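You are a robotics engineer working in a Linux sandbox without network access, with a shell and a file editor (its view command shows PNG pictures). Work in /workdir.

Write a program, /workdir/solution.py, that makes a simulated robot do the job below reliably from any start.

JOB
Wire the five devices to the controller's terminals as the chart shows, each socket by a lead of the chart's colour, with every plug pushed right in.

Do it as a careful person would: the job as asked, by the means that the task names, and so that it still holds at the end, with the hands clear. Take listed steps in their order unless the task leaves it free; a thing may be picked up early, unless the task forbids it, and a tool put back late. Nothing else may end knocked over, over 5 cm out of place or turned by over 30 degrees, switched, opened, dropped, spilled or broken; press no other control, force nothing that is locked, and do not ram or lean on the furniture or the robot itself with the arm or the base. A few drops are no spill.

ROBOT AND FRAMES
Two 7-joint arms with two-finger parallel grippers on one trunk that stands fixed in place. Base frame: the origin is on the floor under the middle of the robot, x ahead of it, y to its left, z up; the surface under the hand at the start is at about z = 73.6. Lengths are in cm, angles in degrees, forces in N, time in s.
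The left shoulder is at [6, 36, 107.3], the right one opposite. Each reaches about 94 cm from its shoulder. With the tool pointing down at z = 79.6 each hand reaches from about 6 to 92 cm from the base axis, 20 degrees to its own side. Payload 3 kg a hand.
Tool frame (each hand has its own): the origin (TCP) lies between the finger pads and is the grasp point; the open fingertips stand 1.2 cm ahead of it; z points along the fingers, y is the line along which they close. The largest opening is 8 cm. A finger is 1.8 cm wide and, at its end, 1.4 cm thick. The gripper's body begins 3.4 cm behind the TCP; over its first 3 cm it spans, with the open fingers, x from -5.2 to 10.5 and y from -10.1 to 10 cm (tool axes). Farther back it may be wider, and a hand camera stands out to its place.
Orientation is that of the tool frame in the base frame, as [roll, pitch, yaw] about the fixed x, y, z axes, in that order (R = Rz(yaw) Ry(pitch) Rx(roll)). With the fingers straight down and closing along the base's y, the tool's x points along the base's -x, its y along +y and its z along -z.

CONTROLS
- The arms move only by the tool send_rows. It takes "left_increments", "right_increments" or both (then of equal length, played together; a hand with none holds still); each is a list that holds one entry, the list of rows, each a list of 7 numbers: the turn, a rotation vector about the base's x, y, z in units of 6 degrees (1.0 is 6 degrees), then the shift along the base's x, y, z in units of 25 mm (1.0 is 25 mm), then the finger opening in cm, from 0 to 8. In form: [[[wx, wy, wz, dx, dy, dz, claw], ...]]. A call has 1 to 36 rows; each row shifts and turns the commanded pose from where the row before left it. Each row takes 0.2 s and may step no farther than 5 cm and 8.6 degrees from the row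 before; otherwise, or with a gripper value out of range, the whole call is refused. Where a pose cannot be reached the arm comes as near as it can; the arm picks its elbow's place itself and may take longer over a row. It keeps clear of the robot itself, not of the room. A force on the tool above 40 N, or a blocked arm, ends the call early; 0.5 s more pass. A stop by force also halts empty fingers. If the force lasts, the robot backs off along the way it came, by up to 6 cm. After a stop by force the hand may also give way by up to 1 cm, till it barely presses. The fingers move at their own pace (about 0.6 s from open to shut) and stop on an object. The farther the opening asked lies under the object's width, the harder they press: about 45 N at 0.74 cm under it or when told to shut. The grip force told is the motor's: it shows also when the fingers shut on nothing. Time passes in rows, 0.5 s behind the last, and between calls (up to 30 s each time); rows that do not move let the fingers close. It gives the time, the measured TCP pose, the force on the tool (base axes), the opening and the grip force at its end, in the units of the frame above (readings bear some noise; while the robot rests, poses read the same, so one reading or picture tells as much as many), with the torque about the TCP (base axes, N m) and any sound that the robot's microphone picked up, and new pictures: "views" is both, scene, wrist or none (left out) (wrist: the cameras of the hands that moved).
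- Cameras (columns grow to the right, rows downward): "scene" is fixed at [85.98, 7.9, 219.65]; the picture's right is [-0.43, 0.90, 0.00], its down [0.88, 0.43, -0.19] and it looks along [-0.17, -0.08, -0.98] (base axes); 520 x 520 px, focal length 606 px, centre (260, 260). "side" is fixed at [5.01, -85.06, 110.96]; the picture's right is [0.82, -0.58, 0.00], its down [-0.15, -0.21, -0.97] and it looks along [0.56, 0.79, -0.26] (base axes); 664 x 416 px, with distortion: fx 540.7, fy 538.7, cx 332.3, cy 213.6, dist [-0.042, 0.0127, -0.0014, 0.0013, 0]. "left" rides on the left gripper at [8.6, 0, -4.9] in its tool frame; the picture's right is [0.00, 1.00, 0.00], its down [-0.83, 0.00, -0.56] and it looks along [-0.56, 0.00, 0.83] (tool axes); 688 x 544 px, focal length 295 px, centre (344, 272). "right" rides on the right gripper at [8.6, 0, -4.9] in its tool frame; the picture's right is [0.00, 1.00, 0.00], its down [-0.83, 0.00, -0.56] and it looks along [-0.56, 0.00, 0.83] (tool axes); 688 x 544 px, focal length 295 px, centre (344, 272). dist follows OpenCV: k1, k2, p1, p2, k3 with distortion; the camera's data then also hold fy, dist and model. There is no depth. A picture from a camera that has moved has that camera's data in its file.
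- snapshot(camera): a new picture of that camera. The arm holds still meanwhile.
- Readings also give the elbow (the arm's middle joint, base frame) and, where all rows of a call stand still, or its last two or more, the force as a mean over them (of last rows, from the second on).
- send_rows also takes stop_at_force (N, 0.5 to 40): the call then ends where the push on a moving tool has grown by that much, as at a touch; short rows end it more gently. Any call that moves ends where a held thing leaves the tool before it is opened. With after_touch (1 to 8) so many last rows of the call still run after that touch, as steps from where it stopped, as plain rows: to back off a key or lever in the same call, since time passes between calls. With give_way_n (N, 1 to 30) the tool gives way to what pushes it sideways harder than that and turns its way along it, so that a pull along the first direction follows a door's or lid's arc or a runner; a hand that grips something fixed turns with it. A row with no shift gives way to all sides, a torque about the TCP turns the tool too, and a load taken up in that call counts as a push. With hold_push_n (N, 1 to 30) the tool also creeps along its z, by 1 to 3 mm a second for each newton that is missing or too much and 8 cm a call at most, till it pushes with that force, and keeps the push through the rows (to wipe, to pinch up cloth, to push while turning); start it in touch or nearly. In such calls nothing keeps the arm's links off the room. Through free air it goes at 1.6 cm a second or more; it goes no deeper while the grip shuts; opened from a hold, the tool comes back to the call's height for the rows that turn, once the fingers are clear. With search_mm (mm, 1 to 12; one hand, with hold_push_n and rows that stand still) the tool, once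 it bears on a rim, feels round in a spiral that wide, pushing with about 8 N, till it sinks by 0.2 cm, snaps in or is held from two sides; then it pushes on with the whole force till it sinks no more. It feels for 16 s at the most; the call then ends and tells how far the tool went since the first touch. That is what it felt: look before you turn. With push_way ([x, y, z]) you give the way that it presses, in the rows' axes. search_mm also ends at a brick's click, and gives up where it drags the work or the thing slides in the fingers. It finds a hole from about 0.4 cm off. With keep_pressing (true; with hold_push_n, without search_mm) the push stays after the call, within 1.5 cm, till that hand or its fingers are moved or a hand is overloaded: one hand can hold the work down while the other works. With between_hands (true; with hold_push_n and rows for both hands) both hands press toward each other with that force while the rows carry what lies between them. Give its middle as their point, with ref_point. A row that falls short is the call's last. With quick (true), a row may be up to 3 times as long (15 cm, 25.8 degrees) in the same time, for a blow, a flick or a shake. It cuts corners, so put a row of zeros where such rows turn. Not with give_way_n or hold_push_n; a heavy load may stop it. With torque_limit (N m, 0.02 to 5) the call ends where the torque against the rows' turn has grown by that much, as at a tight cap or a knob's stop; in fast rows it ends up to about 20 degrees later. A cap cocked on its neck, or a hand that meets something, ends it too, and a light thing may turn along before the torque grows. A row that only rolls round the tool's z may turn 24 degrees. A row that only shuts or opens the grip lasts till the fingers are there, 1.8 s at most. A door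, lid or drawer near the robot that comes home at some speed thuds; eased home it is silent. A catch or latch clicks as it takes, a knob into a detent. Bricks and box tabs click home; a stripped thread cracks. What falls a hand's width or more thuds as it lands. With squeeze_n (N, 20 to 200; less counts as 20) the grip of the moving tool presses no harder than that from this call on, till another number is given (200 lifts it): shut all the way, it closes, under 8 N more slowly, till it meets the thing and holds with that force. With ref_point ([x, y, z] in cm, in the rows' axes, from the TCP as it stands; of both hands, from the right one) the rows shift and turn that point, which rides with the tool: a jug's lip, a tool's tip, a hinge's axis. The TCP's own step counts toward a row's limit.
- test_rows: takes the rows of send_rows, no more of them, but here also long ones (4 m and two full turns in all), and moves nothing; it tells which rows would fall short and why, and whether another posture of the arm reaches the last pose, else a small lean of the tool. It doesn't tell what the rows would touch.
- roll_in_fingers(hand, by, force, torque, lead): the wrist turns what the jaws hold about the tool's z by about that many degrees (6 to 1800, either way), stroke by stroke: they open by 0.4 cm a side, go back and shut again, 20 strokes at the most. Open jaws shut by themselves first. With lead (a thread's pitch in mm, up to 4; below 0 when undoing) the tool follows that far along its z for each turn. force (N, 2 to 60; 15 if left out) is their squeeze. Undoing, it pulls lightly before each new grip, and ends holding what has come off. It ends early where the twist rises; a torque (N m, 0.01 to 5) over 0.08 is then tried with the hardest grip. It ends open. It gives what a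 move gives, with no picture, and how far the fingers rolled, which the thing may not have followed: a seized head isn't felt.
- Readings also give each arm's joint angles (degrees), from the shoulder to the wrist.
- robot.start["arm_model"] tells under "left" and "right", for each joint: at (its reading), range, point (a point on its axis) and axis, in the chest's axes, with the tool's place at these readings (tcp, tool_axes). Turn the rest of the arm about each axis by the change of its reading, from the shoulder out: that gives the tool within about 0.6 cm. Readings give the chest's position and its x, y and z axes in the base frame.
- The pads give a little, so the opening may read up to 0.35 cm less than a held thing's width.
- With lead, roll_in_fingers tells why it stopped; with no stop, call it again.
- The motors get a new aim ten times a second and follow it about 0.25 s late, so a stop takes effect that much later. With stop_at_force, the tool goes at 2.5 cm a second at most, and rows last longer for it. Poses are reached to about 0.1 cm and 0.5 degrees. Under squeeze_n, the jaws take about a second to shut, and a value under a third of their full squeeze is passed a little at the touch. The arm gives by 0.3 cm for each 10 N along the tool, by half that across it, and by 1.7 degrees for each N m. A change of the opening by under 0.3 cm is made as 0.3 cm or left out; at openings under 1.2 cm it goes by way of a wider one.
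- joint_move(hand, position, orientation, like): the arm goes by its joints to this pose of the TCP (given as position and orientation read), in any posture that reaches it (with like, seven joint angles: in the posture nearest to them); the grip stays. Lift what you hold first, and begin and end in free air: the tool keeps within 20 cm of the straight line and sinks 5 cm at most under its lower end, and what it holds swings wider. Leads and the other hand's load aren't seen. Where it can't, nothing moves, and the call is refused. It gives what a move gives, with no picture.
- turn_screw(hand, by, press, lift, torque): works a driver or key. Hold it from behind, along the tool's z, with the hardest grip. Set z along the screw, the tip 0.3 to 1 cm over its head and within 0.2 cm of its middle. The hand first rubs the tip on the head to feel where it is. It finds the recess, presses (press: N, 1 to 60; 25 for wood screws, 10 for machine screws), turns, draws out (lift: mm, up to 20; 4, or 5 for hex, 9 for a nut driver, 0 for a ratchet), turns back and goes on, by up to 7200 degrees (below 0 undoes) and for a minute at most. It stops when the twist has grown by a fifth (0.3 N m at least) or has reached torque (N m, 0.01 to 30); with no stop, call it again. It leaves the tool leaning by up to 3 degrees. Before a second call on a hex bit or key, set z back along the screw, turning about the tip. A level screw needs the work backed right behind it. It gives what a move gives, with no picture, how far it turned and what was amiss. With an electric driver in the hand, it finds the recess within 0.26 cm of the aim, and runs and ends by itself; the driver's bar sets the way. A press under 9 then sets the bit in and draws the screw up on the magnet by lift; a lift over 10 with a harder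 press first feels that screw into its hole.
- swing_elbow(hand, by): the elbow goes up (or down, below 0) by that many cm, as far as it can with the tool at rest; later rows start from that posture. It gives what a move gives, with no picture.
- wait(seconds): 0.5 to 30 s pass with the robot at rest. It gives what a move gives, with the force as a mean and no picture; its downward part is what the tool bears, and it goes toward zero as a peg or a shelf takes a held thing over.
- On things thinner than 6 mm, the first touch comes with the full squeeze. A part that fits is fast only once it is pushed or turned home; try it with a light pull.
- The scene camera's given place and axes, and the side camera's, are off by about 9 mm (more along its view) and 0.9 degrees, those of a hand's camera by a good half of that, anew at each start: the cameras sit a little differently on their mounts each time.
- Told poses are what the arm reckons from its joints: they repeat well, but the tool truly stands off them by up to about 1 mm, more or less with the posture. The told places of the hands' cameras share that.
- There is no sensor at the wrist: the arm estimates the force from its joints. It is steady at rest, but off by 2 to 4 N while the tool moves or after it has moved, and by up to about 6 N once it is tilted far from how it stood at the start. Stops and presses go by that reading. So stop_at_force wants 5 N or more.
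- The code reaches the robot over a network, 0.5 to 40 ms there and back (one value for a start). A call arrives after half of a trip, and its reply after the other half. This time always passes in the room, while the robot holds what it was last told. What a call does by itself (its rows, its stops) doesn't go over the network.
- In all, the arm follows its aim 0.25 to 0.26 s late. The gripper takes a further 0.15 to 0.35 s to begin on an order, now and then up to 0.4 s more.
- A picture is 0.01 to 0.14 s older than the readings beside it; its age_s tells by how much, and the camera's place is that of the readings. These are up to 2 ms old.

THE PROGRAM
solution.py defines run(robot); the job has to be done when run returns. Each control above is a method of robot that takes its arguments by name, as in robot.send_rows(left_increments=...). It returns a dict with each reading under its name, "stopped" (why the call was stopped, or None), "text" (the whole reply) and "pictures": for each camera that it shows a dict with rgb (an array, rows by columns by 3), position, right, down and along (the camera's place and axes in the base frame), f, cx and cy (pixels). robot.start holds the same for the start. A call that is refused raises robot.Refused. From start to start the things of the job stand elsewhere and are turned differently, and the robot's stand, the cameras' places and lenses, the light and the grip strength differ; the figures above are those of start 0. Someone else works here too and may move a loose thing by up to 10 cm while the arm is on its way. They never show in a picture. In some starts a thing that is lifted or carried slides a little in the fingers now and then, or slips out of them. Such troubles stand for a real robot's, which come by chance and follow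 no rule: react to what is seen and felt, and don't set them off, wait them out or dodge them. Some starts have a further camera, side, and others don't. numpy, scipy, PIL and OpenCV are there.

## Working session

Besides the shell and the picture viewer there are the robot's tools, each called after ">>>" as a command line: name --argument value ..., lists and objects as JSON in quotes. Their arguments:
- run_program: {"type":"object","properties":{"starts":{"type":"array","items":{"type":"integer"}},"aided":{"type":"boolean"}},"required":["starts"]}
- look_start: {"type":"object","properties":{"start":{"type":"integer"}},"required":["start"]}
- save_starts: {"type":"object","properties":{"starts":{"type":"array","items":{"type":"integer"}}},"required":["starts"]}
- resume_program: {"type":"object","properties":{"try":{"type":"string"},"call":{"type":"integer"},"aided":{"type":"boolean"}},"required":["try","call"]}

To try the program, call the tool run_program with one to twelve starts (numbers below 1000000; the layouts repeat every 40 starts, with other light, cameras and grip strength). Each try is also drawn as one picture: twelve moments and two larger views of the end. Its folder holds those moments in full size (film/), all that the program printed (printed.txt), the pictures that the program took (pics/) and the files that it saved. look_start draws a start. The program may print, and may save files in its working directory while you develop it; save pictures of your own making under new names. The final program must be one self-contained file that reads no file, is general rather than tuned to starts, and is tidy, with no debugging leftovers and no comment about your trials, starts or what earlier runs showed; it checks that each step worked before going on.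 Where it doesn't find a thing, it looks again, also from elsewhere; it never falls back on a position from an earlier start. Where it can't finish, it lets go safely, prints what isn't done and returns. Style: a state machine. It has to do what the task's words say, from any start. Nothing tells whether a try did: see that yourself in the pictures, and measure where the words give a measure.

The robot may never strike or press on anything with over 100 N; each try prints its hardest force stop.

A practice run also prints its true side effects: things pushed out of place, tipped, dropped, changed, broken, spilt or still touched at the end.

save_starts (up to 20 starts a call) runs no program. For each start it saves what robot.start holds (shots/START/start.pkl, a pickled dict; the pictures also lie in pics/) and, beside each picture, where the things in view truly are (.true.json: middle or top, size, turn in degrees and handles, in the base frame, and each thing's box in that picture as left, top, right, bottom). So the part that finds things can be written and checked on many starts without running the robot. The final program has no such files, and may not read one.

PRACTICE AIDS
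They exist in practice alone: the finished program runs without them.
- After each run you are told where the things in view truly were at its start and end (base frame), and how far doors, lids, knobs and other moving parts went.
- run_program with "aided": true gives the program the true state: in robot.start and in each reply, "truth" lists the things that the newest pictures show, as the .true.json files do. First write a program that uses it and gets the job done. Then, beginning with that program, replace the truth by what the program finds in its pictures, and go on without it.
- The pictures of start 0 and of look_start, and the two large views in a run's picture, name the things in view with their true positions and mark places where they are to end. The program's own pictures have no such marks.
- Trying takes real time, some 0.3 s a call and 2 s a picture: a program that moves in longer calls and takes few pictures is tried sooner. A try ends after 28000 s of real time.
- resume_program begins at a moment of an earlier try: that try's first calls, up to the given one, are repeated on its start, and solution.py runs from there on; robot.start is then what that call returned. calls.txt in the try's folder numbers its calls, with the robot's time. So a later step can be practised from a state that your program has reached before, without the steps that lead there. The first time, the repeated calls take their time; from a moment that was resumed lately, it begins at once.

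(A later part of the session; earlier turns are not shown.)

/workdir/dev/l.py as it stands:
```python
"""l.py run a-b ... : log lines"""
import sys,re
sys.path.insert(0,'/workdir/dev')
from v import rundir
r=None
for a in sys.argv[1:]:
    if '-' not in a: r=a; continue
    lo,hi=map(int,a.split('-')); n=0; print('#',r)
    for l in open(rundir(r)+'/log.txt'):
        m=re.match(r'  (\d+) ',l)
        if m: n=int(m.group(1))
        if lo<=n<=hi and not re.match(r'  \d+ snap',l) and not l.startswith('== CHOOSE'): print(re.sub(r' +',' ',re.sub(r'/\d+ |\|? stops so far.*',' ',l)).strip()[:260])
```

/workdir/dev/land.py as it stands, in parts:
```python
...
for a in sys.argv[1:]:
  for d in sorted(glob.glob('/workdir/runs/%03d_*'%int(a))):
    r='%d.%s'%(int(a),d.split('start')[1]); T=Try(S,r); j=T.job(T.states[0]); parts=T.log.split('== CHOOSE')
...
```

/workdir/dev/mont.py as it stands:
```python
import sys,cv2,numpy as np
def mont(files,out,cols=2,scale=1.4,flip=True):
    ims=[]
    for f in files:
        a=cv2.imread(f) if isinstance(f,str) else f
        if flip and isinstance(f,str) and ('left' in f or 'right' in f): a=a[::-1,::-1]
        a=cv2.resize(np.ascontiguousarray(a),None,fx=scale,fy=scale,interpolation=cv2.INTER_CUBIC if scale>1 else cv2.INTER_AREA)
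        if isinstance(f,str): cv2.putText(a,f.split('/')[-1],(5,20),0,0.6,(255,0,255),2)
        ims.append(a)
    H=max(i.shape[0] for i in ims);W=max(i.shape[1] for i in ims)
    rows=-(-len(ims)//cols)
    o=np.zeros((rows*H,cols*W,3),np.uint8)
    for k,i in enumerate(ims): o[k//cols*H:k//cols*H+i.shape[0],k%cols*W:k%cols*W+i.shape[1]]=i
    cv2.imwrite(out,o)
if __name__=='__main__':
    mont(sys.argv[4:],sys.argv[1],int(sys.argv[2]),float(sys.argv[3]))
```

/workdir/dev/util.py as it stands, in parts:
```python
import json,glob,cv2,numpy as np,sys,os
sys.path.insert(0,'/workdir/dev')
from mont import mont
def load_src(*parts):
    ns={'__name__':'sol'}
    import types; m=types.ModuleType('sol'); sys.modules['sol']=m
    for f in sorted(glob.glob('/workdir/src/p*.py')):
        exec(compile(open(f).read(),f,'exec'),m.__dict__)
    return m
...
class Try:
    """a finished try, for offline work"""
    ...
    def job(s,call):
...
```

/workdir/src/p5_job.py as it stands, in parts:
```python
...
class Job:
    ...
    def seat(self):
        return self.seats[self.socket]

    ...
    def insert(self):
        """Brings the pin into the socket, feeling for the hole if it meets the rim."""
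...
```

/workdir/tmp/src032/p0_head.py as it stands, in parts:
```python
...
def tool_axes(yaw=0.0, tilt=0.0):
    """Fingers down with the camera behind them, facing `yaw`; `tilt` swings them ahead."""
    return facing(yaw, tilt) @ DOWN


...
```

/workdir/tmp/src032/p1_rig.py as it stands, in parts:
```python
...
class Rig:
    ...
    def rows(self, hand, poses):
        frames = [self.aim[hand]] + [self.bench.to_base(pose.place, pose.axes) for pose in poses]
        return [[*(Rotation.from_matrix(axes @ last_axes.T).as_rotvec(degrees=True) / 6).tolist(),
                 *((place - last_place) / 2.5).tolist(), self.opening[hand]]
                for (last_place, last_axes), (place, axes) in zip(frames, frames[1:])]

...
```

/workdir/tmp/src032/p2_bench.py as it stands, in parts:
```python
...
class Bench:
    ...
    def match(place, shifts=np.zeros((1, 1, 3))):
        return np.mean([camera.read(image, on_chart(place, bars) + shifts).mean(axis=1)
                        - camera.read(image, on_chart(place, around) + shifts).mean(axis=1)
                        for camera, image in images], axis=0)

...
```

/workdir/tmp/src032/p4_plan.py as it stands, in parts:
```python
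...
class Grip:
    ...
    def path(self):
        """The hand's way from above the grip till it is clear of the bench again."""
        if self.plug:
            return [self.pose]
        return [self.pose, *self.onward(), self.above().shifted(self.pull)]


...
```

```bash
cd /workdir && cat src/p4_plan.py
```

```text
# ---------------------------------------------------------------- planning

HAND_POINTS = np.vstack([
    *[lattice((-half, 0.0, half), np.linspace(-10.2, 10.2, 17), [-height])
      for half, height in ((1.9, 3.4), (2.3, 6.5), (3.2, 10.0))],
    lattice((-5.2, -3.5), (-1.8, 0.0, 1.8), (-4.5, -8.0)),
    lattice((5.0, 7.0, 9.0, 11.0), (-2.2, 0.0, 2.2), (-3.4, -9.0)),
    [7.5 * heading(yaw) - height * UP for yaw in range(0, 360, 30) for height in (13, 19, 25)]])
FINGER_POINTS = np.vstack([lattice((-0.9, 0.9), (-1.5, -0.1, 0.1, 1.5), (FINGER_LENGTH, -1.0)),
                           lattice((-0.9, 0.9), (-2.8, 2.8), [-2.5])])
FOREARM_RING = np.array([16.0 * heading(yaw) for yaw in range(0, 360, 15)])
PULLS = np.array([far * heading(yaw) for far in (4, 7, 10, 14, 19, 25) for yaw in range(0, 360, 15)])


@dataclass
class Grip:
    """A way to take a plug, or to take a cable and draw it along by `pull`."""
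    cost: float
    hand: str
    pose: Pose
    opening: float
    colour: int
    plug: Plug = None
    pull: np.ndarray = None
    lift: float = TUG_HEIGHT

    def dearer(self, more):
        return replace(self, cost=self.cost + more)

    def resembles(self, other):
        turn = math.hypot(self.pose.yaw - other.pose.yaw, 3.0 * (self.pose.tilt - other.pose.tilt))
        near = length(self.pose.place - other.pose.place) < 2.0
        return self.hand == other.hand and near and turn < 25.0

    def above(self, distance=HOVER):
        return self.pose.shifted(-distance * self.pose.axes[:, 2])

    def onward(self):
        """Where the hand draws a cable once it has shut."""
        end = self.pose.shifted(self.pull)
        return [self.pose.at_height(self.lift), end.at_height(TUG_HEIGHT), end.shifted(0.6 * UP)]

    def path(self):
        """The hand's way from above the grip till it is clear of the bench again."""
        if self.plug:
            return [self.pose]
        return [self.pose, *self.onward(), self.above().shifted(self.pull)]


class Hold:
    """How a plug sits in the fingers."""

    def __init__(self, pose, plug):
        self.plug = plug
        self.offset = (plug.middle - pose.place) @ pose.axes
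        self.skew, self.lean = wrap(pose.yaw - plug.yaw), pose.tilt - plug.pitch

    def plug_at(self, pose):
        return replace(self.plug, middle=pose.place + pose.axes @ self.offset,
                       yaw=pose.yaw - self.skew, pitch=pose.tilt - self.lean)

    def pose_for(self, plug):
        yaw, tilt = plug.yaw + self.skew, plug.pitch + self.lean
        return Pose(plug.middle - tool_axes(yaw, tilt) @ self.offset, yaw, tilt)


def hand_points(pose, opening):
    """Points on the hand, and where the forearm's end may be on the robot's side of it."""
    fingers = FINGER_POINTS + np.sign(FINGER_POINTS) * (0.0, opening / 2, 0.0)
    axes = pose.axes
    ring = FOREARM_RING @ axes.T
    return pose.place + np.vstack([fingers @ axes.T, HAND_POINTS @ axes.T,
                                   ring[ring[:, 0] < 0] - 15.0 * axes[:, 2]])


def poses_along(path):
    return [path[0]] + [start.towards(goal, share) for start, goal in zip(path, path[1:])
                        for share in np.linspace(0.05, 1.0, 20)]


def hand_gap(bench, *path, opening=PICK_OPENING):
    """How near the hand comes to the unit, its plugs or the chart along a path."""
    return bench.gap(np.vstack([hand_points(pose, opening) for pose in poses_along(path)])).min()


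def route(rig, hand, goal):
    """A path to the goal that goes over the leads, the unit and the chart, and round the shoulder."""
    start = rig.pose(hand)
    wanted = min(3.0, hand_gap(rig.bench, start), hand_gap(rig.bench, goal)) - 0.1
    for height in (TRAVEL_HEIGHT, 26.0, 35.0):
        first, last = (pose.at_height(max(height, pose.place[2])) for pose in (start, goal))
        path = [rig.within_reach(hand, first.towards(last, k / 3)) for k in range(4)] + [goal]
        if hand_gap(rig.bench, start, *path) > wanted:
            break
    return path


def viewpoint(x, y, tilt=-21.0, height=30.0):
    """The tool pose that puts the hand's camera over this place."""
    return Pose(np.array([x, y, height]) - tool_axes(0.0, tilt) @ CAMERA_ON_TOOL, 0.0, tilt)


def finger_drop(tilt):
    """How far the fingertips reach below the tool's point."""
    return FINGER_LENGTH + 0.004 * min(abs(tilt), 35.0)


def grip_pose(point, yaw, tilt, floor=0.0):
    """The pose that has `point` well between the pads, but the fingertips not below `floor`."""
    fingers = tool_axes(yaw, tilt)[:, 2]
    depth = max(0.3, (floor + finger_drop(tilt) - point[2]) / -fingers[2])
    return Pose(point - depth * fingers, yaw, tilt)


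def finger_gap(points, centre, yaw, opening):
    """How far the nearest of the points is from the patch of bench that the open fingers span."""
    size = (FINGER_HALF_WIDTH, opening / 2 + FINGER_THICKNESS)
    return (np.abs((points - centre) @ facing(yaw)[:, :2]) - size).max(axis=1).min(initial=9.0)


def reach_cost(rig, hand, pose):
    span = rig.span(hand, pose)
    return (0.3 * max(0.0, FOLDED - span) + 0.2 * max(0.0, span - STRETCHED + 4.0)
            if span < STRETCHED else np.inf)


def arm_choices(rig, pose, opening, hands):
    """The hands, and the turns of their wrists, that may take this pose: (cost, hand, pose)."""
    gap = hand_gap(rig.bench, pose, opening=opening)
    for hand, turns in itertools.product(hands, (-1, 0, 1)) if gap > 0.35 else ():
        turned = replace(pose, yaw=wrap(pose.yaw) + 360.0 * turns)
        across, spare_turn = -SIDE[hand] * pose.place[1], rig.spare_turn(hand, turned)
        if across < ACROSS and spare_turn > -15.0:
            cost = (reach_cost(rig, hand, turned) + 0.06 * max(0.0, 15.0 - spare_turn)
                    + 0.04 * max(0.0, across) + 0.5 * max(0.0, 1.5 - gap) + 0.002 * abs(turned.yaw))
            if cost < np.inf:
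                yield cost, hand, turned


def hands_of(holds):
    return sorted({hand for hand, _, _ in holds})


def plug_grips(rig, scene, plug, holds):
    """The ways to take a plug by its barrel: squarely, or where room is short, askew or off centre.

    `holds` gives a cost for each hand, lean of the hand and place behind the barrel's front.
    """
    others = footprints(other for other in scene.plugs
                        if length((other.middle - plug.middle)[:2]) > 0.7)
    cables = scene.cables[distance_to(plug.point(np.arange(0.0, 5.0, 0.3)), scene.cables) > 0.85]
    ways = ([(skew, 0.0) for skew in (0, -10, 10, -20, 20)]
            + [(0, aside) for aside in (-0.18, 0.18, -0.33, 0.33)])
    for behind, (skew, aside) in itertools.product(BARREL_GRIPS, ways):
        yaw, opening = plug.yaw + skew, PICK_OPENING + 0.03 * abs(skew)
        centre = plug.point(behind) + aside * heading(yaw + 90)
        to_plugs, to_cables = (finger_gap(each, centre, yaw, opening) for each in (others, cables))
        if to_plugs < -0.05 or scene.hidden_share(plug, behind + np.linspace(-1, 1, 9)) > 0.05:
            continue
        cost = (0.05 * abs(skew) + 7.0 * aside ** 2
                + 2.0 * max(0.0, 0.5 - to_plugs) + 25.0 * max(0.0, 0.08 - to_plugs)
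                + 1.5 * max(0.0, 0.4 - to_cables) + 1.5 * (to_cables < 0))
        opening += np.clip(min(to_plugs, to_cables) - 0.4, 0.0, 0.8)
        for lean in LEANS:
            tilt = np.clip(plug.pitch + lean, -15.0, 16.0)
            pose = grip_pose(centre, yaw, tilt, 0.17 if to_cables > 0 else 0.3)
            for more, hand, turned in arm_choices(rig, pose, opening, hands_of(holds)):
                yield Grip(cost + more + holds[hand, lean, behind], hand, turned, opening,
                           plug.colour, plug)


def crowding(rig, clutter, spots, hands):
    """How bad the spots are for taking a plug: near clutter, an edge or the unit, or hard to reach."""
    def strain(hand):
        reach = length((spots - rig.shoulder(hand))[:, :2])
        beyond = np.maximum(reach - 73.0, 2.0 - ACROSS - SIDE[hand] * spots[:, 1])
        return 0.8 * np.maximum(0.0, beyond) + 0.4 * np.maximum(0.0, 35.0 - reach)

    beside = np.abs(spots[:, 1]) - 26.5 * rig.bench.scale
    return (1.0 * np.maximum(0.0, 3.5 - distance_to(clutter, spots))
            + 1.5 * np.maximum(0.0, 4.0 - inside_edge(spots))
            + 1.0 * np.maximum(0.0, -np.maximum(beside, -13.0 - spots[:, 0]))
            + np.min([strain(hand) for hand in hands], axis=0))


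def trespass(seat, points):
    """How far a lead lies in the way of the one for this seat.

    No part of it should be where that one's free end lands, nor its middle under its loop.
    """
    landing = (4.0, 5.0) - np.abs(points - landing_place(seat))[..., :2]
    under = 8.0 - np.abs(points.mean(axis=-2) - seat.middle - (-4.5, 1.0, 0.0))[..., :2]
    return np.maximum(landing.min(axis=-1).max(axis=-1), under.min(axis=-1))


def straddles(scene, colour, spot):
    """The ways to set the fingers either side of a cable at a spot: (cost, yaw, opening)."""
    near = length(scene.points - spot) < 4.5
    kinds = np.pad(scene.cable_colours, (0, len(near) - len(scene.cables)), constant_values=-1)[near]
    for yaw in range(0, 180, 15):
        along, across = ((scene.points[near] - spot) @ facing(yaw)[:, :2]).T
        ways = []
        for opening in np.arange(TUG_OPENING, 4.5, 0.5):
            beyond, inside = np.abs(along) - FINGER_HALF_WIDTH, opening / 2 - np.abs(across)
            gap = np.max([beyond, inside, -inside - FINGER_THICKNESS], axis=0).min()
            between = (beyond < 0) & (inside > 0)
            own = between & (kinds == colour)
            if gap > 0.1 and own.any() and np.ptp(along[own]) > 1.5 and kinds[between].min() >= 0:
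                ways.append((2.0 * max(0.0, 0.5 - gap) + 0.6 * max(0.0, 0.9 - gap)
                             + 0.15 * (opening - TUG_OPENING) + 1.5 * np.abs(across[own]).mean()
                             + 3.0 * (between.sum() > own.sum() + 3) - 0.3, yaw, opening))
        if ways:
            yield min(ways)


def cable_grips(rig, scene, colour, spot, hands=HANDS):
    """The best few ways to take a cable near a spot."""
    own = scene.cables[(scene.cable_colours == colour) & (length(scene.cables - spot) < 0.5)]
    if len(own) < 6 or inside_edge(spot) < 0.6:
        return []
    point, grips = own.mean(axis=0), []
    for cost, yaw, opening in sorted(straddles(scene, colour, point)):
        if len(grips) > 2 and cost > grips[2].cost:
            break
        for flip, tilt in itertools.product((0, 180), (0, 12, -15, -30, -45)):
            pose = Pose(point, yaw + flip, tilt).at_height(finger_drop(tilt) + 0.03)
            grips += [Grip(cost + more + 0.04 * abs(tilt), hand, turned, opening, colour)
                      for more, hand, turned in arm_choices(rig, pose, opening, hands)]
        grips.sort(key=lambda grip: grip.cost)
    return grips[:3]


def with_pull(rig, grip, pull, lift, cost):
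    """The grip with a pull and its further cost.

    That is endless if the hand has no room for it, or the arm gets near the end of a joint.
    """
    def ease(pose):
        return min(rig.span(grip.hand, pose) - FOLDED + 4.0, rig.spare_turn(grip.hand, pose) / 3)

    poses = [grip.pose.shifted(share * pull) for share in (0.25, 0.5, 0.75, 1.0)]
    room = min(hand_gap(rig.bench, pose, opening=grip.opening) for pose in poses)
    free = room > 0.35 and ease(grip.above().shifted(pull)) > min(0.0, ease(grip.above()))
    cost += reach_cost(rig, grip.hand, poses[-1]) if free else np.inf
    return replace(grip, cost=grip.cost + cost, pull=pull, lift=lift)


def shares_at(lead, grip):
    """How far along the lead's cable, from 0 to 1, the fingers would hold it in this grip."""
    distances = length((lead.course - grip.pose.place)[:, :2])
    return np.flatnonzero(distances < max(distances.min() + 0.9, grip.opening / 2)) / len(distances)


def drawn(lead, grip, points):
    """Where each of the pulls at a grip on a lead takes these points of it.

    They lag sideways, the more the farther they are from the fingers.
    """
    moved = np.asarray(points) + PULLS[:, None]
    if lead.plug:
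        far_end = lead.partner.middle if lead.partner else lead.course[-1]
        line = np.vstack([lead.plug.middle, lead.course, far_end])
        shares = cKDTree(line).query(points)[1] / len(line)
        slack = np.abs(np.subtract.outer(shares, shares_at(lead, grip))).min(axis=1)
        left = heading(lead.plug.yaw + 90)
        sideways = PULLS @ left * np.minimum(1.0, 6.5 / length(PULLS))
        moved -= np.multiply.outer(np.outer(sideways, np.minimum(1.0, 1.6 * slack)), left)
    return moved


def ends_cling(lead):
    third = len(lead.course) // 3
    return distance_to(np.vstack([lead.plug.footprint(), lead.course[:third]]),
                       np.vstack([lead.partner.footprint(), lead.course[-third:]])).min() < 0.5


def taking_cost(rig, scene, lead, grip, clutter, hands):
    """How hard it will be for these hands to take the lead after each of the pulls at a grip."""
    glare = scene.sight.glare
    if not lead.plug:
        middle, moved = lead.points.mean(axis=0), drawn(lead, grip, thinned(lead.points, 1.5))
        return (0.5 * crowding(rig, clutter, middle + PULLS, hands) + 2.0 * (length(PULLS) < 6.0)
                + 8.0 * scene.camera.read(glare, moved).mean(axis=1)
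                + 1.5 - 0.15 * PULLS @ (grip.pose.place - middle) / length(PULLS))
    ends = drawn(lead, grip, [lead.plug.middle])[:, 0]
    costs = (crowding(rig, clutter, ends, hands) + 5.0 * scene.camera.read(glare, ends)
             + 2.5 * shares_at(lead, grip).max()
             + 0.1 * np.maximum(0.0, PULLS @ heading(lead.plug.yaw)))
    if lead.partner:
        apart = ends - drawn(lead, grip, [lead.partner.middle])[:, 0]
        costs += 1.2 * np.maximum(0.0, 4.5 - apart @ heading(lead.plug.yaw + 90))
    return costs


def edge_cost(body, moved, pushing):
    """The risk that each of the pulls takes a lead off the bench, or another that it pushes along."""
    inside = np.minimum(inside_edge(moved), BENCH_SIDE - 6.0 - np.abs(moved[..., 1]))
    return (1.5 * np.maximum(0.0, 2.0 + 3.0 * pushing - inside).max(axis=1)
            + 0.5 * np.maximum(0.0, -inside_edge(body + PULLS[:, None])).max(axis=1))


def tugs(rig, scene, lead, clutter, hands, seats=()):
    """The ways to draw a lead by its cable to where `hands` can take its plug.

    With `seats`, the aim is rather to get it out of their way, the first one's above all.
    A lead whose ends cling together is hoisted, to part them.
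    """
    lift = HOIST_HEIGHT if lead.partner and not seats and ends_cling(lead) else TUG_HEIGHT
    clutter, body = clutter[distance_to(lead.points, clutter) > 0.8], thinned(lead.points, 1.5)
    for spot in thinned(lead.points, 1.0):
        grips = cable_grips(rig, scene, lead.colour, spot)
        if not grips:
            continue
        moved = drawn(lead, grips[0], body)
        swept = body + np.multiply.outer((0.25, 0.5, 0.75, 1.0), moved - body)
        to_clutter = distance_to(clutter, swept)
        costs = (2.5 + length(PULLS) * (0.06 + 0.5 * (to_clutter < 0.8).mean(axis=(0, 2)))
                 + 4.0 * (to_clutter[-1] < 1.2).mean(axis=1)
                 + edge_cost(body, moved, to_clutter.min(axis=0) < 0.8)
                 + 2.0 * np.maximum(0.0, -rig.bench.gap(swept + 0.5 * UP)).max(axis=(0, 2))
                 + (0.3 if seats else 1.0) * taking_cost(rig, scene, lead, grips[0], clutter, hands))
        for weight, seat in zip((2.0, 0.5, 0.25), seats):
            costs += weight * np.clip(trespass(seat, moved) + 0.5, 0.0, 3.0)
        for grip, k in itertools.product(grips, np.argsort(costs)[:4]):
            yield with_pull(rig, grip, PULLS[k], lift, costs[k])


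def touchdown(goal, way=0):
    """Where the hand is, on its way to the goal, when a hanging lead's end comes down."""
    x, beside, height, yaw = TOUCHDOWNS[way % len(TOUCHDOWNS)]
    return Pose([x, goal[1] + beside, height], yaw)


def laying_path(start, goal, way):
    """Lifts a lead clear, takes it round the unit and spreads it out to the right of the goal.

    Way 0 suits a plain lead; the others are for one that is bent or apt to curl up.
    """
    (x, y, _), down = start.place, touchdown(goal.place, way)
    hanging = [start, Pose([down.place[0], goal.place[1] - 17.0, 0.0], down.yaw)]
    if x > -8.0 and abs(y) > 20.0:
        hanging.insert(1, Pose([-14.0, math.copysign(max(26.0, abs(y)), y), 0.0], 0.7 * start.yaw))
    return [*(pose.at_height(HANGING_HEIGHT) for pose in hanging), down, goal.at_height(15.0)]


def looping_path(start, goal):
    """Takes a lead's free end over the other leads to above the goal."""
    return [start.at_height(14.0), goal.at_height(14.5)]


def sweeping_path(hold, seat, room):
    """Takes a held plug from `room` to the right of its seat low over the bench to the left, and
    then up before the socket. The hand leans back meanwhile, away from the unit.
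    """
    close = seat.drawn_back(PIN_LENGTH + 0.4)
    leaning = hold.pose_for(replace(close, pitch=max(0.0, LEANS[-1] - hold.lean)))
    shifts = ((-1.2, 0.0, 3.0), (0.0, -room, 3.0), (0.0, -room, -2.1), (0.0, 0.5, -2.1),
              (-2.4, 0.5, -2.1), (-2.4, 2.8, -2.1), (-2.4, 0.5, -2.1), (-2.4, -0.5, 0.0), (0.0, -0.5, 0.0))
    return [*map(leaning.shifted, shifts), hold.pose_for(close)]
```

```bash
cd /workdir && cat > dev/bias.py <<'E'
import sys,re; sys.path.insert(0,'/workdir/dev')
from util import *
S=load_src(); rows=[]; fails=[]
for a in sys.argv[1:]:
  for d in sorted(glob.glob('/workdir/runs/%03d_*'%int(a))):
    r='%d.%s'%(int(a),d.split('start')[1])
    try: T=Try(S,r); j=T.job(T.states[0])
    except Exception as e: continue
    parts=re.split(r'\n== ',T.log)
    for k,p in enumerate(parts):
        m=re.match(r'INSERT ([DT])(\d) try \d+ off \[([^\]]*)\] lean (\S+) skew (\S+)',p)
        if not m: continue
        so=('DT'.index(m[1]),int(m[2])); off=np.array(m[3].split(),float); lean=float(m[4]); seat=j.seats[so]
        pred=seat.middle-S.tool_axes(0,lean)@off
        ok=parts[k+1].startswith('PRESS')
        L=re.findall(r'\n\s*(\d+) +[\d./]+ +([lr])\[([^\]]*)\] y(\S+) t(\S+)',p+('\n'+parts[k+1] if ok else ''))
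        if not L: continue
        fin=np.array(L[-1][2].split(),float); first=np.array(L[0][2].split(),float)
        rows.append((r,L[-1][1],so[0],so[1],ok,'sank' in p or 'since the first' in p,off[1],*(fin-pred)[1:],*(first-pred)[1:]))
pickle.dump(rows,open('/workdir/tmp/bias.pkl','wb'))
import itertools
for row in (0,1):
  for h in 'lr':
    A=[r for r in rows if r[2]==row and r[1]==h]; R=[r for r in A if r[4]]; a=np.array([r[6:] for r in R])
    k=np.polyfit(a[:,0],a[:,1],1)
    print('row',row,h,'n',len(A),'failed',len(A)-len(R),'searched',sum(r[5] for r in R),'off %.3f+-%.3f'%(a[:,0].mean(),a[:,0].std()),'res y %.3f+-%.3f z %.3f+-%.3f'%(a[:,1].mean(),a[:,1].std(),a[:,2].mean(),a[:,2].std()),'fit',k.round(3),'left %.3f'%(a[:,1]-np.polyval(k,a[:,0])).std(),'first y %.3f z %.3f'%(a[:,3].std(),a[:,4].std()))
    w=[]
    for s,g in itertools.groupby(R,key=lambda r:r[0]):
        g=np.array([x[6:9] for x in g]); w+=list((g-g.mean(0))*np.sqrt(len(g)/max(1,len(g)-1)))
    print('   within start sd',np.std(w,axis=0).round(3))
E
python3 dev/bias.py 24 27 32
```

```text
row 0 l n 192 failed 0 searched 52 off 0.022+-0.044 res y 0.009+-0.058 z -0.006+-0.072 fit [ 0.519 -0.003] left 0.053 first y 0.046 z 0.042
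   within start sd [0.018 0.045 0.073]
row 0 r n 186 failed 5 searched 37 off 0.027+-0.035 res y 0.010+-0.038 z -0.024+-0.049 fit [ 0.447 -0.002] left 0.035 first y 0.035 z 0.036
   within start sd [0.019 0.031 0.049]
row 1 l n 164 failed 10 searched 46 off 0.026+-0.046 res y 0.017+-0.056 z 0.049+-0.093 fit [0.645 0.001] left 0.047 first y 0.043 z 0.037
   within start sd [0.018 0.03  0.062]
row 1 r n 200 failed 0 searched 49 off 0.033+-0.035 res y 0.023+-0.035 z 0.015+-0.080 fit [0.47  0.008] left 0.031 first y 0.033 z 0.039
   within start sd [0.017 0.024 0.063]
```

```bash
cd /workdir && python3 dev/l.py 32.66 705-745 | cut -c1-160; python3 dev/v.py 32.66 3 1.2 crop=194,100,494,400 706 714 717 721 732 744
```

```text
# 32.66
705 1427.8 r[ -5.61 -12.78 4.14] y0 t14.9 F[1 2 1] w1.13
== ALIGN D8 try 1 off [-0.63 0. 1. ] lean 14.9 skew 0.0
FIT green [ -4.72 -12.8 3.34] y0.3 p0.3 d [ 0.03 -0.02 0. ] dy0.0 dp0.3 [0.89 0.04] c112
FIT green [ -4.8 -12.79 3.38] y0.3 p4.4 d [-0.05 -0.02 0.04] dy0.0 dp4.4 [0.87 0. ] c108
707 1429.1 r[ -4.94 -12.81 4.04] y-0 t14.9 F[1 2 1] w1.13
708 1430.3 r[ -4.3 -12.72 4.02] y-0 t14.5 F[0 2 0] w1.13
== INSERT D8 try 1 off [-0.66 -0.02 1. ] lean 14.6 skew 0.0
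709 1431.8 r[ -3.94 -12.73 4.12] y-0 t14.5 F[0 2 0] w1.13 STOP asked
710 1448.9 r[ -3.86 -12.86 4.13] y1 t14.4 F[-8 5 1] w1.11 the right tool went since the first touch: [0.08, -0.12, 0.01]
711 1450.5 r[ -5.32 -12.92 4.06] y-0 t14.9 F[0 2 0] w1.11
712 1452.2 r[ -7.67 -12.8 4.02] y-0 t14.5 F[1 0 1] w1.11
713 1453.7 r[ -5.71 -12.81 4. ] y-0 t14.6 F[ 1 0 -1] w1.11
== ALIGN D8 try 1 off [-0.66 -0.02 1. ] lean 14.6 skew 0.0
FIT green [ -4.72 -12.81 3.2 ] y-0.0 p0.6 d [0.1 0.02 0.01] dy0.0 dp0.6 [0.91 0.15] c170
FIT green [ -4.88 -12.81 3.33] y-0.0 p12.7 d [-0.06 0.02 0.13] dy0.0 dp12.8 [0.88 0. ] c117
== SWEEP D8 try 1
715 1461.7 r[ -4.65 -15.35 2.06] y0 t14.8 F[0 1 0] w1.11
716 1469.2 r[ -4.62 -12.78 4.17] y-0 t14.4 F[ 0 2 -2] w1.11
== ALIGN D8 try 1 off [-0.76 -0. 1.02] lean 14.0 skew 0.0
FIT green [ -3.55 -12.79 3.38] y-0.0 p1.1 d [ 0.08 -0.01 0.01] dy0.0 dp0.7 [0.92 0.14] c148
FIT green [ -3.81 -12.79 3.49] y-0.0 p12.7 d [-0.19 -0.01 0.12] dy0.0 dp12.3 [0.9 0. ] c95
== SWEEP D8 try 1
718 1477.2 r[ -4.75 -18.37 1.99] y0 t14.6 F[0 2 1] w1.11
719 1485.0 r[ -5.71 -13.27 4.09] y0 t14.7 F[0 2 0] w1.11
720 1486.7 r[ -4.73 -12.74 4.13] y0 t13.0 F[1 0 0] w1.11
== ALIGN D8 try 1 off [-0.84 -0.01 1.03] lean 13.3 skew 0.0
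FIT green [ -3.64 -12.76 3.32] y0.2 p0.3 d [ 0.04 -0.01 0.01] dy0.0 dp0.5 [0.91 0.12] c141
FIT green [ -3.93 -12.76 3.43] y0.2 p10.4 d [-0.25 -0. 0.11] dy0.0 dp10.7 [0.89 0. ] c110
722 1487.8 r[ -4.45 -12.79 4.07] y0 t12.6 F[1 0 1] w1.11
== INSERT D8 try 1 off [-0.88 -0.02 1.03] lean 12.7 skew 0.0
723 1489.7 r[ -3.83 -12.75 4.05] y0 t12.5 F[0 1 1] w1.11 STOP asked
724 1506.6 r[ -3.79 -12.8 4.16] y0 t12.6 F[-7 4 1] w1.11 the right tool went since the first touch: [0.04, -0.06, 0.09]
725 1508.8 r[ -3.8 -12.86 4.14] y-0 t12.7 F[0 1 0] w1.11
726 1510.9 r[ -4.08 -12.82 4.19] y0 t12.7 F[ 1 0 -1] w1.11
727 1513.0 r[ -4.33 -12.8 4.18] y0 t12.7 F[-1 2 -1] w1.11
728 1513.7 r[ -3.99 -13.03 4.14] y-0 t12.6 F[-1 1 -2] w1.11
729 1515.2 r[ -5.57 -13.07 4.09] y-0 t12.7 F[1 0 0] w1.11
730 1517.0 r[ -7.81 -12.73 4.05] y0 t13.1 F[ 2 1 -1] w1.11
731 1518.5 r[ -5.94 -12.81 4.04] y0 t12.8 F[ 1 2 -2] w1.11
== ALIGN D8 try 1 off [-0.88 -0.02 1.03] lean 12.7 skew 0.0
FIT green [ -4.85 -12.83 3.24] y0.0 p0.5 d [0. 0. 0.01] dy0.0 dp0.4 [0.92 0.13] c151
FIT green [ -5.19 -12.83 3.35] y0.0 p13.0 d [-0.33 0. 0.12] dy0.0 dp12.9 [0.88 0. ] c125
733 1520.1 r[ -4.98 -12.72 4.12] y0 t12.1 F[ 0 1 -2] w1.11
734 1521.0 r[ -4.59 -12.81 4.13] y-0 t12.3 F[1 1 0] w1.11
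== INSERT D8 try 1 off [-0.89 -0.02 1.02] lean 12.3 skew 0.0
735 1523.0 r[ -3.79 -12.77 4.04] y-0 t12.3 F[0 0 1] w1.11 STOP asked
736 1540.2 r[ -3.79 -12.86 4.06] y-0 t12.2 F[-6 1 1] w1.11 the right tool went since the first touch: [0.02, -0.11, 0.03]
737 1542.3 r[ -3.77 -12.87 3.98] y-0 t12.2 F[-1 2 -1] w1.11
738 1544.4 r[ -4.08 -12.85 4.03] y-0 t12.2 F[0 0 0] w1.11
739 1546.5 r[ -4.28 -12.8 4.03] y-0 t12.2 F[ 0 1 -1] w1.11
740 1547.3 r[ -3.98 -12.91 3.93] y-0 t12.2 F[0 1 0] w1.11
741 1548.9 r[ -5.57 -12.93 3.95] y-0 t12.7 F[-1 1 0] w1.11
742 1550.6 r[ -7.79 -12.77 4.07] y0 t12.3 F[1 1 0] w1.11
743 1552.2 r[ -5.89 -12.71 4.08] y0 t12.3 F[-1 2 0] w1.11
== ALIGN D8 try 1 off [-0.89 -0.02 1.02] lean 12.3 skew 0.0
== SET_DOWN D8 try 1
745 1560.0 r[ -9.84 -19.65 14.05] y-44 t2.2 F[1 1 0] w1.11
```

View /workdir/tmp/m.png

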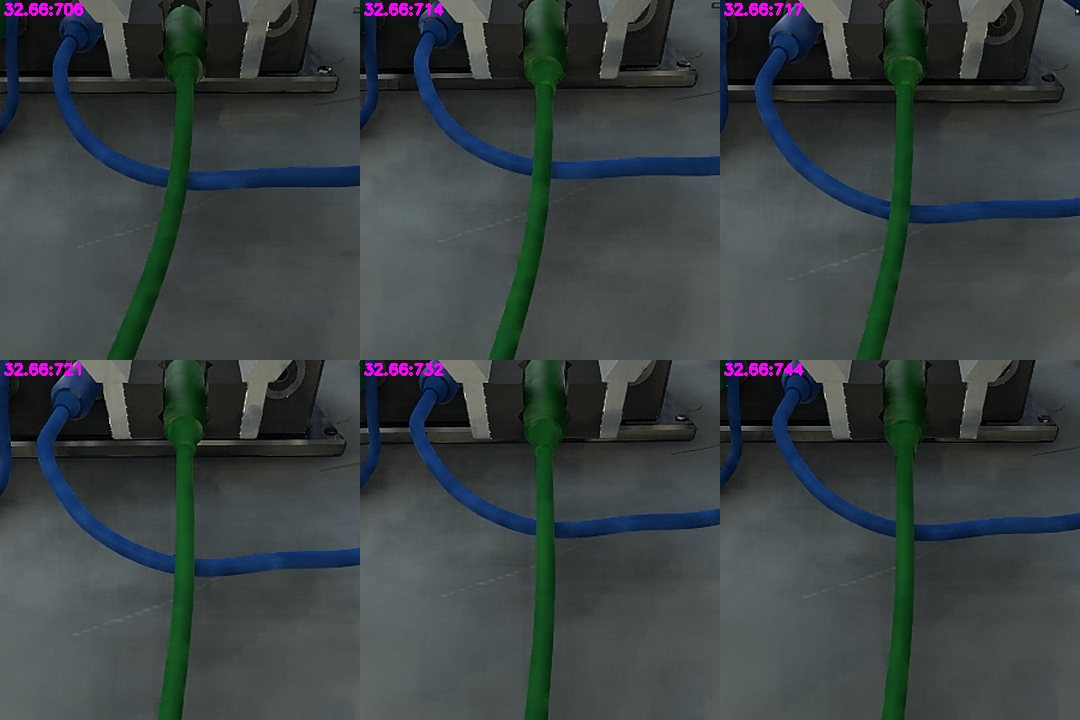

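```bash
cd /workdir && cat src/p2_bench.py
```

```text
# ---------------------------------------------------------------- the bench

def ring_template(row, size):
    """A socket's ring, light on dark, at `size` pixels to the nominal cm."""
    half = round(1.1 * size)
    radius = np.hypot(*np.mgrid[-half:half + 1, -half:half + 1])

    def disc(edge):
        return np.clip(edge * size - radius + 0.5, 0, 1)

    ring = disc(RING_RADII[1]) - disc(RING_RADII[0])
    if row == TERMINAL_ROW:
        ring += 0.7 * disc(HOLE_RADIUS)
    return cv2.GaussianBlur(ring.astype(np.float32), (0, 0), 0.07 * size)


def ring_images(rgb):
    """One grey picture for each row of sockets, in which that row's rings are light."""
    darkest = np.log(rgb.min(axis=2).astype(np.float32) + 25)
    return darkest, -darkest


def upright_grid(centre, yaw, half_width, half_height, size):
    across = np.arange(-round(half_width * size), round(half_width * size) + 1) / size
    upward = np.arange(-round(half_height * size), round(half_height * size) + 1) / size
    return centre + across[None, :, None] * heading(yaw + 90) + upward[:, None, None] * UP


def match_rings(camera, image, template, grid):
    """How ring-like the picture is at the grid's inner points, and those points."""
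    scores = cv2.matchTemplate(camera.read(image, grid), template, cv2.TM_CCOEFF_NORMED)
    half = len(template) // 2
    return scores, grid[half:-half, half:-half]


def peak_offset(before, peak, after):
    return 0.5 * (before - after) / min(before - 2 * peak + after, -1e-9)


def search_sockets(camera):
    """The best rough place of both socket rows in a picture, as (score, x, y, z, yaw)."""
    size = 20 / PITCH
    images = ring_images(camera.rgb)
    templates = [ring_template(row, size) for row in (DEVICE_ROW, TERMINAL_ROW)]
    best = (-1.0, 0.0, 0.0, 0.0, 0.0)
    for yaw in np.arange(-21.0, 21.1, 3.5):
        for distance in 12.0 * 1.05 ** np.arange(34):
            middle = np.append((camera.position + distance * heading(yaw))[:2], BENCH_HEIGHT)
            total = 0.0
            for row in (TERMINAL_ROW, DEVICE_ROW):
                centre = middle + ROW_DEPTH[row] * heading(yaw) + ROW_HEIGHT[row] * UP
                grid = upright_grid(centre, yaw, 50.0, 4.0, size)
                scores, points = match_rings(camera, images[row], templates[row], grid)
                total = total + cv2.dilate(np.clip(scores, 0.35, 0.8), np.ones((5, 7)))
            span = total.shape[1] - 180
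            comb = sum(total[:, 20 * k:20 * k + span] for k in range(10)) / 20
            comb = cv2.blur(comb, (5, 3))
            i, j = np.unravel_index(comb.argmax(), comb.shape)
            place = points[i, j + 90] - ROW_HEIGHT[DEVICE_ROW] * UP
            best = max(best, (float(comb[i, j]), *place, yaw))
    return best


class Bench:
    """Where the sockets are and how the hand cameras sit on their mounts."""

    def __init__(self):
        self.values = np.concatenate([[BENCH_AHEAD, 0.0, BENCH_HEIGHT, 0.0, 1.0], np.zeros(12)])
        self.sightings, self.finger_sightings = [], []
        self.solids, self.plugs, self.grey = [], [], {}

    @property
    def origin(self):
        return self.values[:3]

    @property
    def yaw(self):
        return self.values[3]

    @property
    def axes(self):
        return facing(self.yaw)

    @property
    def scale(self):
        return self.values[4]

    def socket(self, row, index):
        return self.scale * np.array([ROW_DEPTH[row], (4.5 - index) * PITCH, ROW_HEIGHT[row]])

    def from_base(self, place, axes):
        return (place - self.origin) @ self.axes, self.axes.T @ axes

    def to_base(self, place, axes):
        return self.origin + self.axes @ place, self.axes @ axes

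    def mount(self, hand):
        return self.values[5:11] if hand == "left" else self.values[11:]

    def camera(self, hand, told):
        """A hand camera, as told in the base frame, at its true place in the bench frame."""
        true = told.corrected(self.mount(hand))
        return true.placed(*self.from_base(true.position, true.axes))

    def find_ring(self, camera, images, row, index, reach):
        """The point of the socket's face at which its ring is seen, or None."""
        expected = self.socket(row, index)
        if not camera.sees(expected, 14):
            return None
        size = 20.0
        half = 1.1 * self.scale + reach
        scores, points = match_rings(camera, images[row], ring_template(row, size * self.scale),
                                     upright_grid(expected, 0.0, half, half, size))
        i, j = np.unravel_index(scores.argmax(), scores.shape)
        if scores[i, j] < 0.7 or i in (0, len(scores) - 1) or j in (0, len(scores) - 1):
            return None
        return points[i, j] + np.array([0.0, peak_offset(*scores[i, j - 1:j + 2]),
                                        peak_offset(*scores[i - 1:i + 2, j])]) / size

    def sight(self, views, reach):
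        self.sightings = []
        for hand, told in views:
            camera, images = self.camera(hand, told), ring_images(told.rgb)
            found = {(row, index): self.find_ring(camera, images, row, index, reach)
                     for row in (DEVICE_ROW, TERMINAL_ROW) for index in range(10)}
            sockets = [socket for socket, point in found.items() if point is not None]
            if len(sockets) >= 3:
                pixels = camera.project(np.array([found[socket] for socket in sockets]))
                self.sightings.append((hand, told, sockets, pixels))

    def misses(self):
        """How far, in pixels, each ring was seen from where it is reckoned to be."""
        return np.concatenate([
            self.camera(hand, told).project(np.array([self.socket(*s) for s in sockets])) - pixels
            for hand, told, sockets, pixels in self.sightings])

    def adjust(self):
        """Fits the bench's place and scale and both camera mounts to the rings seen."""
        usual = np.concatenate([[BENCH_HEIGHT, 0.0, 1.0], np.zeros(12)])
        spread = np.array([1.0, 30.0, 0.03] + ([0.5] * 3 + [0.35] * 3) * 2)

        def errors(values):
            self.values = values
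            fingers = [told.corrected(self.mount(hand)).project(FINGER_CORNER) - pixel
                       for hand, told, pixel in self.finger_sightings]
            return np.concatenate([self.misses().ravel() / 0.6, (values[2:] - usual) / spread,
                                   *fingers * 8])

        self.values = least_squares(errors, self.values, loss="soft_l1", x_scale="jac").x

    def count_from_the_left(self):
        """Shifts the rows by whole sockets until the terminals' colours are in their order."""
        circle = np.array([[0.0, math.cos(a), math.sin(a)] for a in np.arange(12) * math.pi / 6])
        seen = []
        for hand, told, sockets, _ in self.sightings:
            camera = self.camera(hand, told)
            for index in (index for row, index in sockets if row == TERMINAL_ROW):
                ring, face = (np.log(camera.read(camera.rgb, self.socket(TERMINAL_ROW, index)
                                                 + radius * circle) + 10.0) for radius in (0.8, 1.4))
                seen.append((index, nearest_colour(np.median(ring, 0) - np.median(face, 0))))
        shift = max(range(-6, 7), key=lambda by: sum(
            0 <= index + by < 10 and TERMINAL_COLOURS[index + by] == colour
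            for index, colour in seen) - 0.1 * abs(by))
        self.values[:3] += shift * PITCH * self.scale * self.axes[:, 1]

    def fit(self, views):
        """Refines the bench on (hand, camera) views; tells whether they bear it out."""
        for reach in (1.4, 1.0, 0.5):
            self.sight(views, reach)
            if not self.sightings:
                return False
            self.adjust()
            if reach > 1.0:
                self.count_from_the_left()
        sockets = {socket for _, _, seen, _ in self.sightings for socket in seen}
        return len(sockets) >= min(16, 8 * len(views)) and self.is_consistent()

    def is_consistent(self):
        return np.percentile(length(self.misses()), 90) < 1.0

    def locate(self, views):
        """Finds the unit in each view by itself; tells whether all show it at the same place."""
        found = []
        for hand, told in views:
            alone = Bench()
            alone.values[:4] = search_sockets(told)[1:]
            if alone.fit([(hand, told)]):
                found.append(alone)
        if found:
            self.values = max(found, key=lambda each: len(each.misses())).values
            self.sightings = [each.sightings[0] for each in found]
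            self.adjust()
        return len(found) == len(views) and self.is_consistent()

    def sight_fingers(self, hand, views, opening):
        """Notes where the fingertips show in views whose cameras are told in the tool's frame."""
        camera = views[0].corrected(self.mount(hand))
        slopes = np.abs([np.gradient(ndimage.gaussian_filter(np.log(view.rgb.mean(axis=2) + 20), 1))
                         for view in views])
        down, across = np.sqrt(slopes).mean(axis=0).astype(np.float32)
        shifts = lattice(*[np.arange(-8.0, 8.1, 0.25)] * 2)[:, None]
        half = opening / 2
        ends = lattice([0.0], np.outer([-1, 1], half + np.linspace(0.2, 1.2, 6)).ravel(), [0.0])
        faces = lattice([0.0], [-half, half], np.linspace(-0.6, -0.15, 6))
        scores = sum(sample(slope, camera.project(FINGER_CORNER + points) + shifts).mean(axis=1)
                     for slope, points in ((down, ends), (across, faces)))
        pixel = camera.project(FINGER_CORNER) + shifts[scores.argmax(), 0]
        self.finger_sightings.append((hand, views[0], pixel))

    def measure_grey(self, hand, told):
        camera = self.camera(hand, told)
        points = lattice(np.arange(BENCH_FRONT + 1, -2), np.arange(-BENCH_SIDE, BENCH_SIDE), [0.0])
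        self.grey[hand] = np.median(camera.read(camera.rgb, points[camera.sees(points)]), axis=0)

    def outline_unit(self):
        self.solids = [Solid(self.scale * lattice(depth, (-half, half), (0.0, top)))
                       for depth, half, top in UNIT_BOXES]

    def outline_plugs(self, rows):
        """Makes an obstacle of each row of seated plugs."""
        tops = [footprints(row) + PLUG_RADIUS * UP for row in rows if row]
        self.plugs = [Solid(lattice(*zip(top.min(axis=0) * (1, 1, 0), top.max(axis=0))))
                      for top in tops]

    def gap(self, points):
        """About how far the points are from the unit, its plugs and the chart."""
        return np.min([solid.gap(points) for solid in self.solids + self.plugs], axis=0)


def inside_edge(points):
    """How far the points lie inside the bench's edges."""
    x, y = points[..., 0], points[..., 1]
    return np.min([x - BENCH_FRONT, BENCH_BACK - x, BENCH_SIDE - np.abs(y)], axis=0)


# ---------------------------------------------------------------- the chart

def on_chart(place, spots):
    """Bench points for (left, up) spots on a chart that stands at (x, y, yaw, scale)."""
    x, y, yaw, scale = place
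    return np.array([x, y, 0.0]) + scale * spots @ facing(yaw, -CHART_LEAN)[:, 1:].T


def find_chart(sights):
    """The place of the chart, from its ten coloured bars."""
    bars = lattice(CHART_COLUMNS, (18.7, 21.4, 24.1))
    around = np.vstack([lattice(CHART_COLUMNS, (17.6, 25.2)),
                        lattice(np.add.outer(CHART_COLUMNS, (-1.6, 1.6)).ravel(), (19.0, 23.7))])
    images = [(sight.camera, cv2.GaussianBlur(sight.coloured, (0, 0), 2.0)) for sight in sights]

    def match(place, shifts=np.zeros((1, 1, 3))):
        return np.mean([camera.read(image, on_chart(place, bars) + shifts).mean(axis=1)
                        - camera.read(image, on_chart(place, around) + shifts).mean(axis=1)
                        for camera, image in images], axis=0)

    shifts = lattice(np.arange(10.0, 38.0, 0.8), np.arange(-20.0, 20.0, 0.7), [0.0])[:, None]
    tries = [(match((0.0, 0.0, yaw, scale), shifts), yaw, scale)
             for yaw in range(-24, 25, 4) for scale in np.arange(0.78, 1.1, 0.035)]
    scores, yaw, scale = max(tries, key=lambda each: each[0].max())
    simplex = np.vstack([np.zeros(4), np.diag([0.5, 0.5, 2.0, -0.02])])

    def refined(foot, yaw, scale):
        guess = np.array([*foot[:2], yaw, scale])
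        return minimize(lambda place: -match(place)[0], guess, method="Nelder-Mead",
                        options={"initial_simplex": guess + simplex, "xatol": 0.01}).x

    *foot, yaw, scale = refined(shifts[scores.argmax(), 0], yaw, scale)
    device = scale * (CHART_COLUMNS[0] - CHART_COLUMNS[2]) * heading(yaw + 90)[:2]
    return max((refined(foot + count * device, yaw, scale) for count in range(-2, 3)), key=match)


def chart_stand(place):
    board = on_chart(place, lattice((-CHART_HALF_WIDTH, CHART_HALF_WIDTH), (0.0, CHART_LENGTH)))
    return Solid(np.vstack([board, board * (1, 1, 0) + 6.0 * heading(place[2])]))


def best_picture(sights, points):
    """The picture at the points, from the nearest of the sights that show the most of them."""
    camera = max((sight.camera for sight in sights), key=lambda each: (
        each.sees(points).mean(), -length(points - each.position).mean()))
    return camera.read(camera.rgb, points)


def read_chart(sights, place, bench):
    """The terminal of each device socket, or None if the chart can't be made out.

    The chart's numbers are compared with those printed on the controller's top, and the
    colour of each bar has to agree with the ring of the terminal so found.
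    """
    spots = 0.09 * lattice(range(-23, 24), range(-19, 20)).reshape(47, 39, 2)
    label = bench.scale * (LABEL_OFFSET + LABEL_SIZE * spots[4:-4, 4:-4] @ np.eye(3)[[1, 0]])
    labels = [best_picture(sights, bench.socket(TERMINAL_ROW, k) + label) for k in range(10)]
    likeness, colours = [], []
    for column in CHART_COLUMNS:
        number = best_picture(sights, on_chart(place, spots + (column, CHART_NUMBERS)))
        likeness.append([cv2.matchTemplate(number, each, cv2.TM_CCOEFF_NORMED).max()
                         for each in labels])
        bar_and_paper = lattice((column, column + 1.7), (18.8, 19.3, 23.5, 24.0)).reshape(2, 4, 2)
        bar, paper = np.log(best_picture(sights, on_chart(place, bar_and_paper)) + 10.0).mean(axis=1)
        colours.append(nearest_colour(bar - paper))
    scores = np.array(likeness) * np.equal.outer(colours, TERMINAL_COLOURS)
    sockets, terminals = linear_sum_assignment(scores, maximize=True)
    return terminals.tolist() if scores[sockets, terminals].min() > 0.6 else None
```

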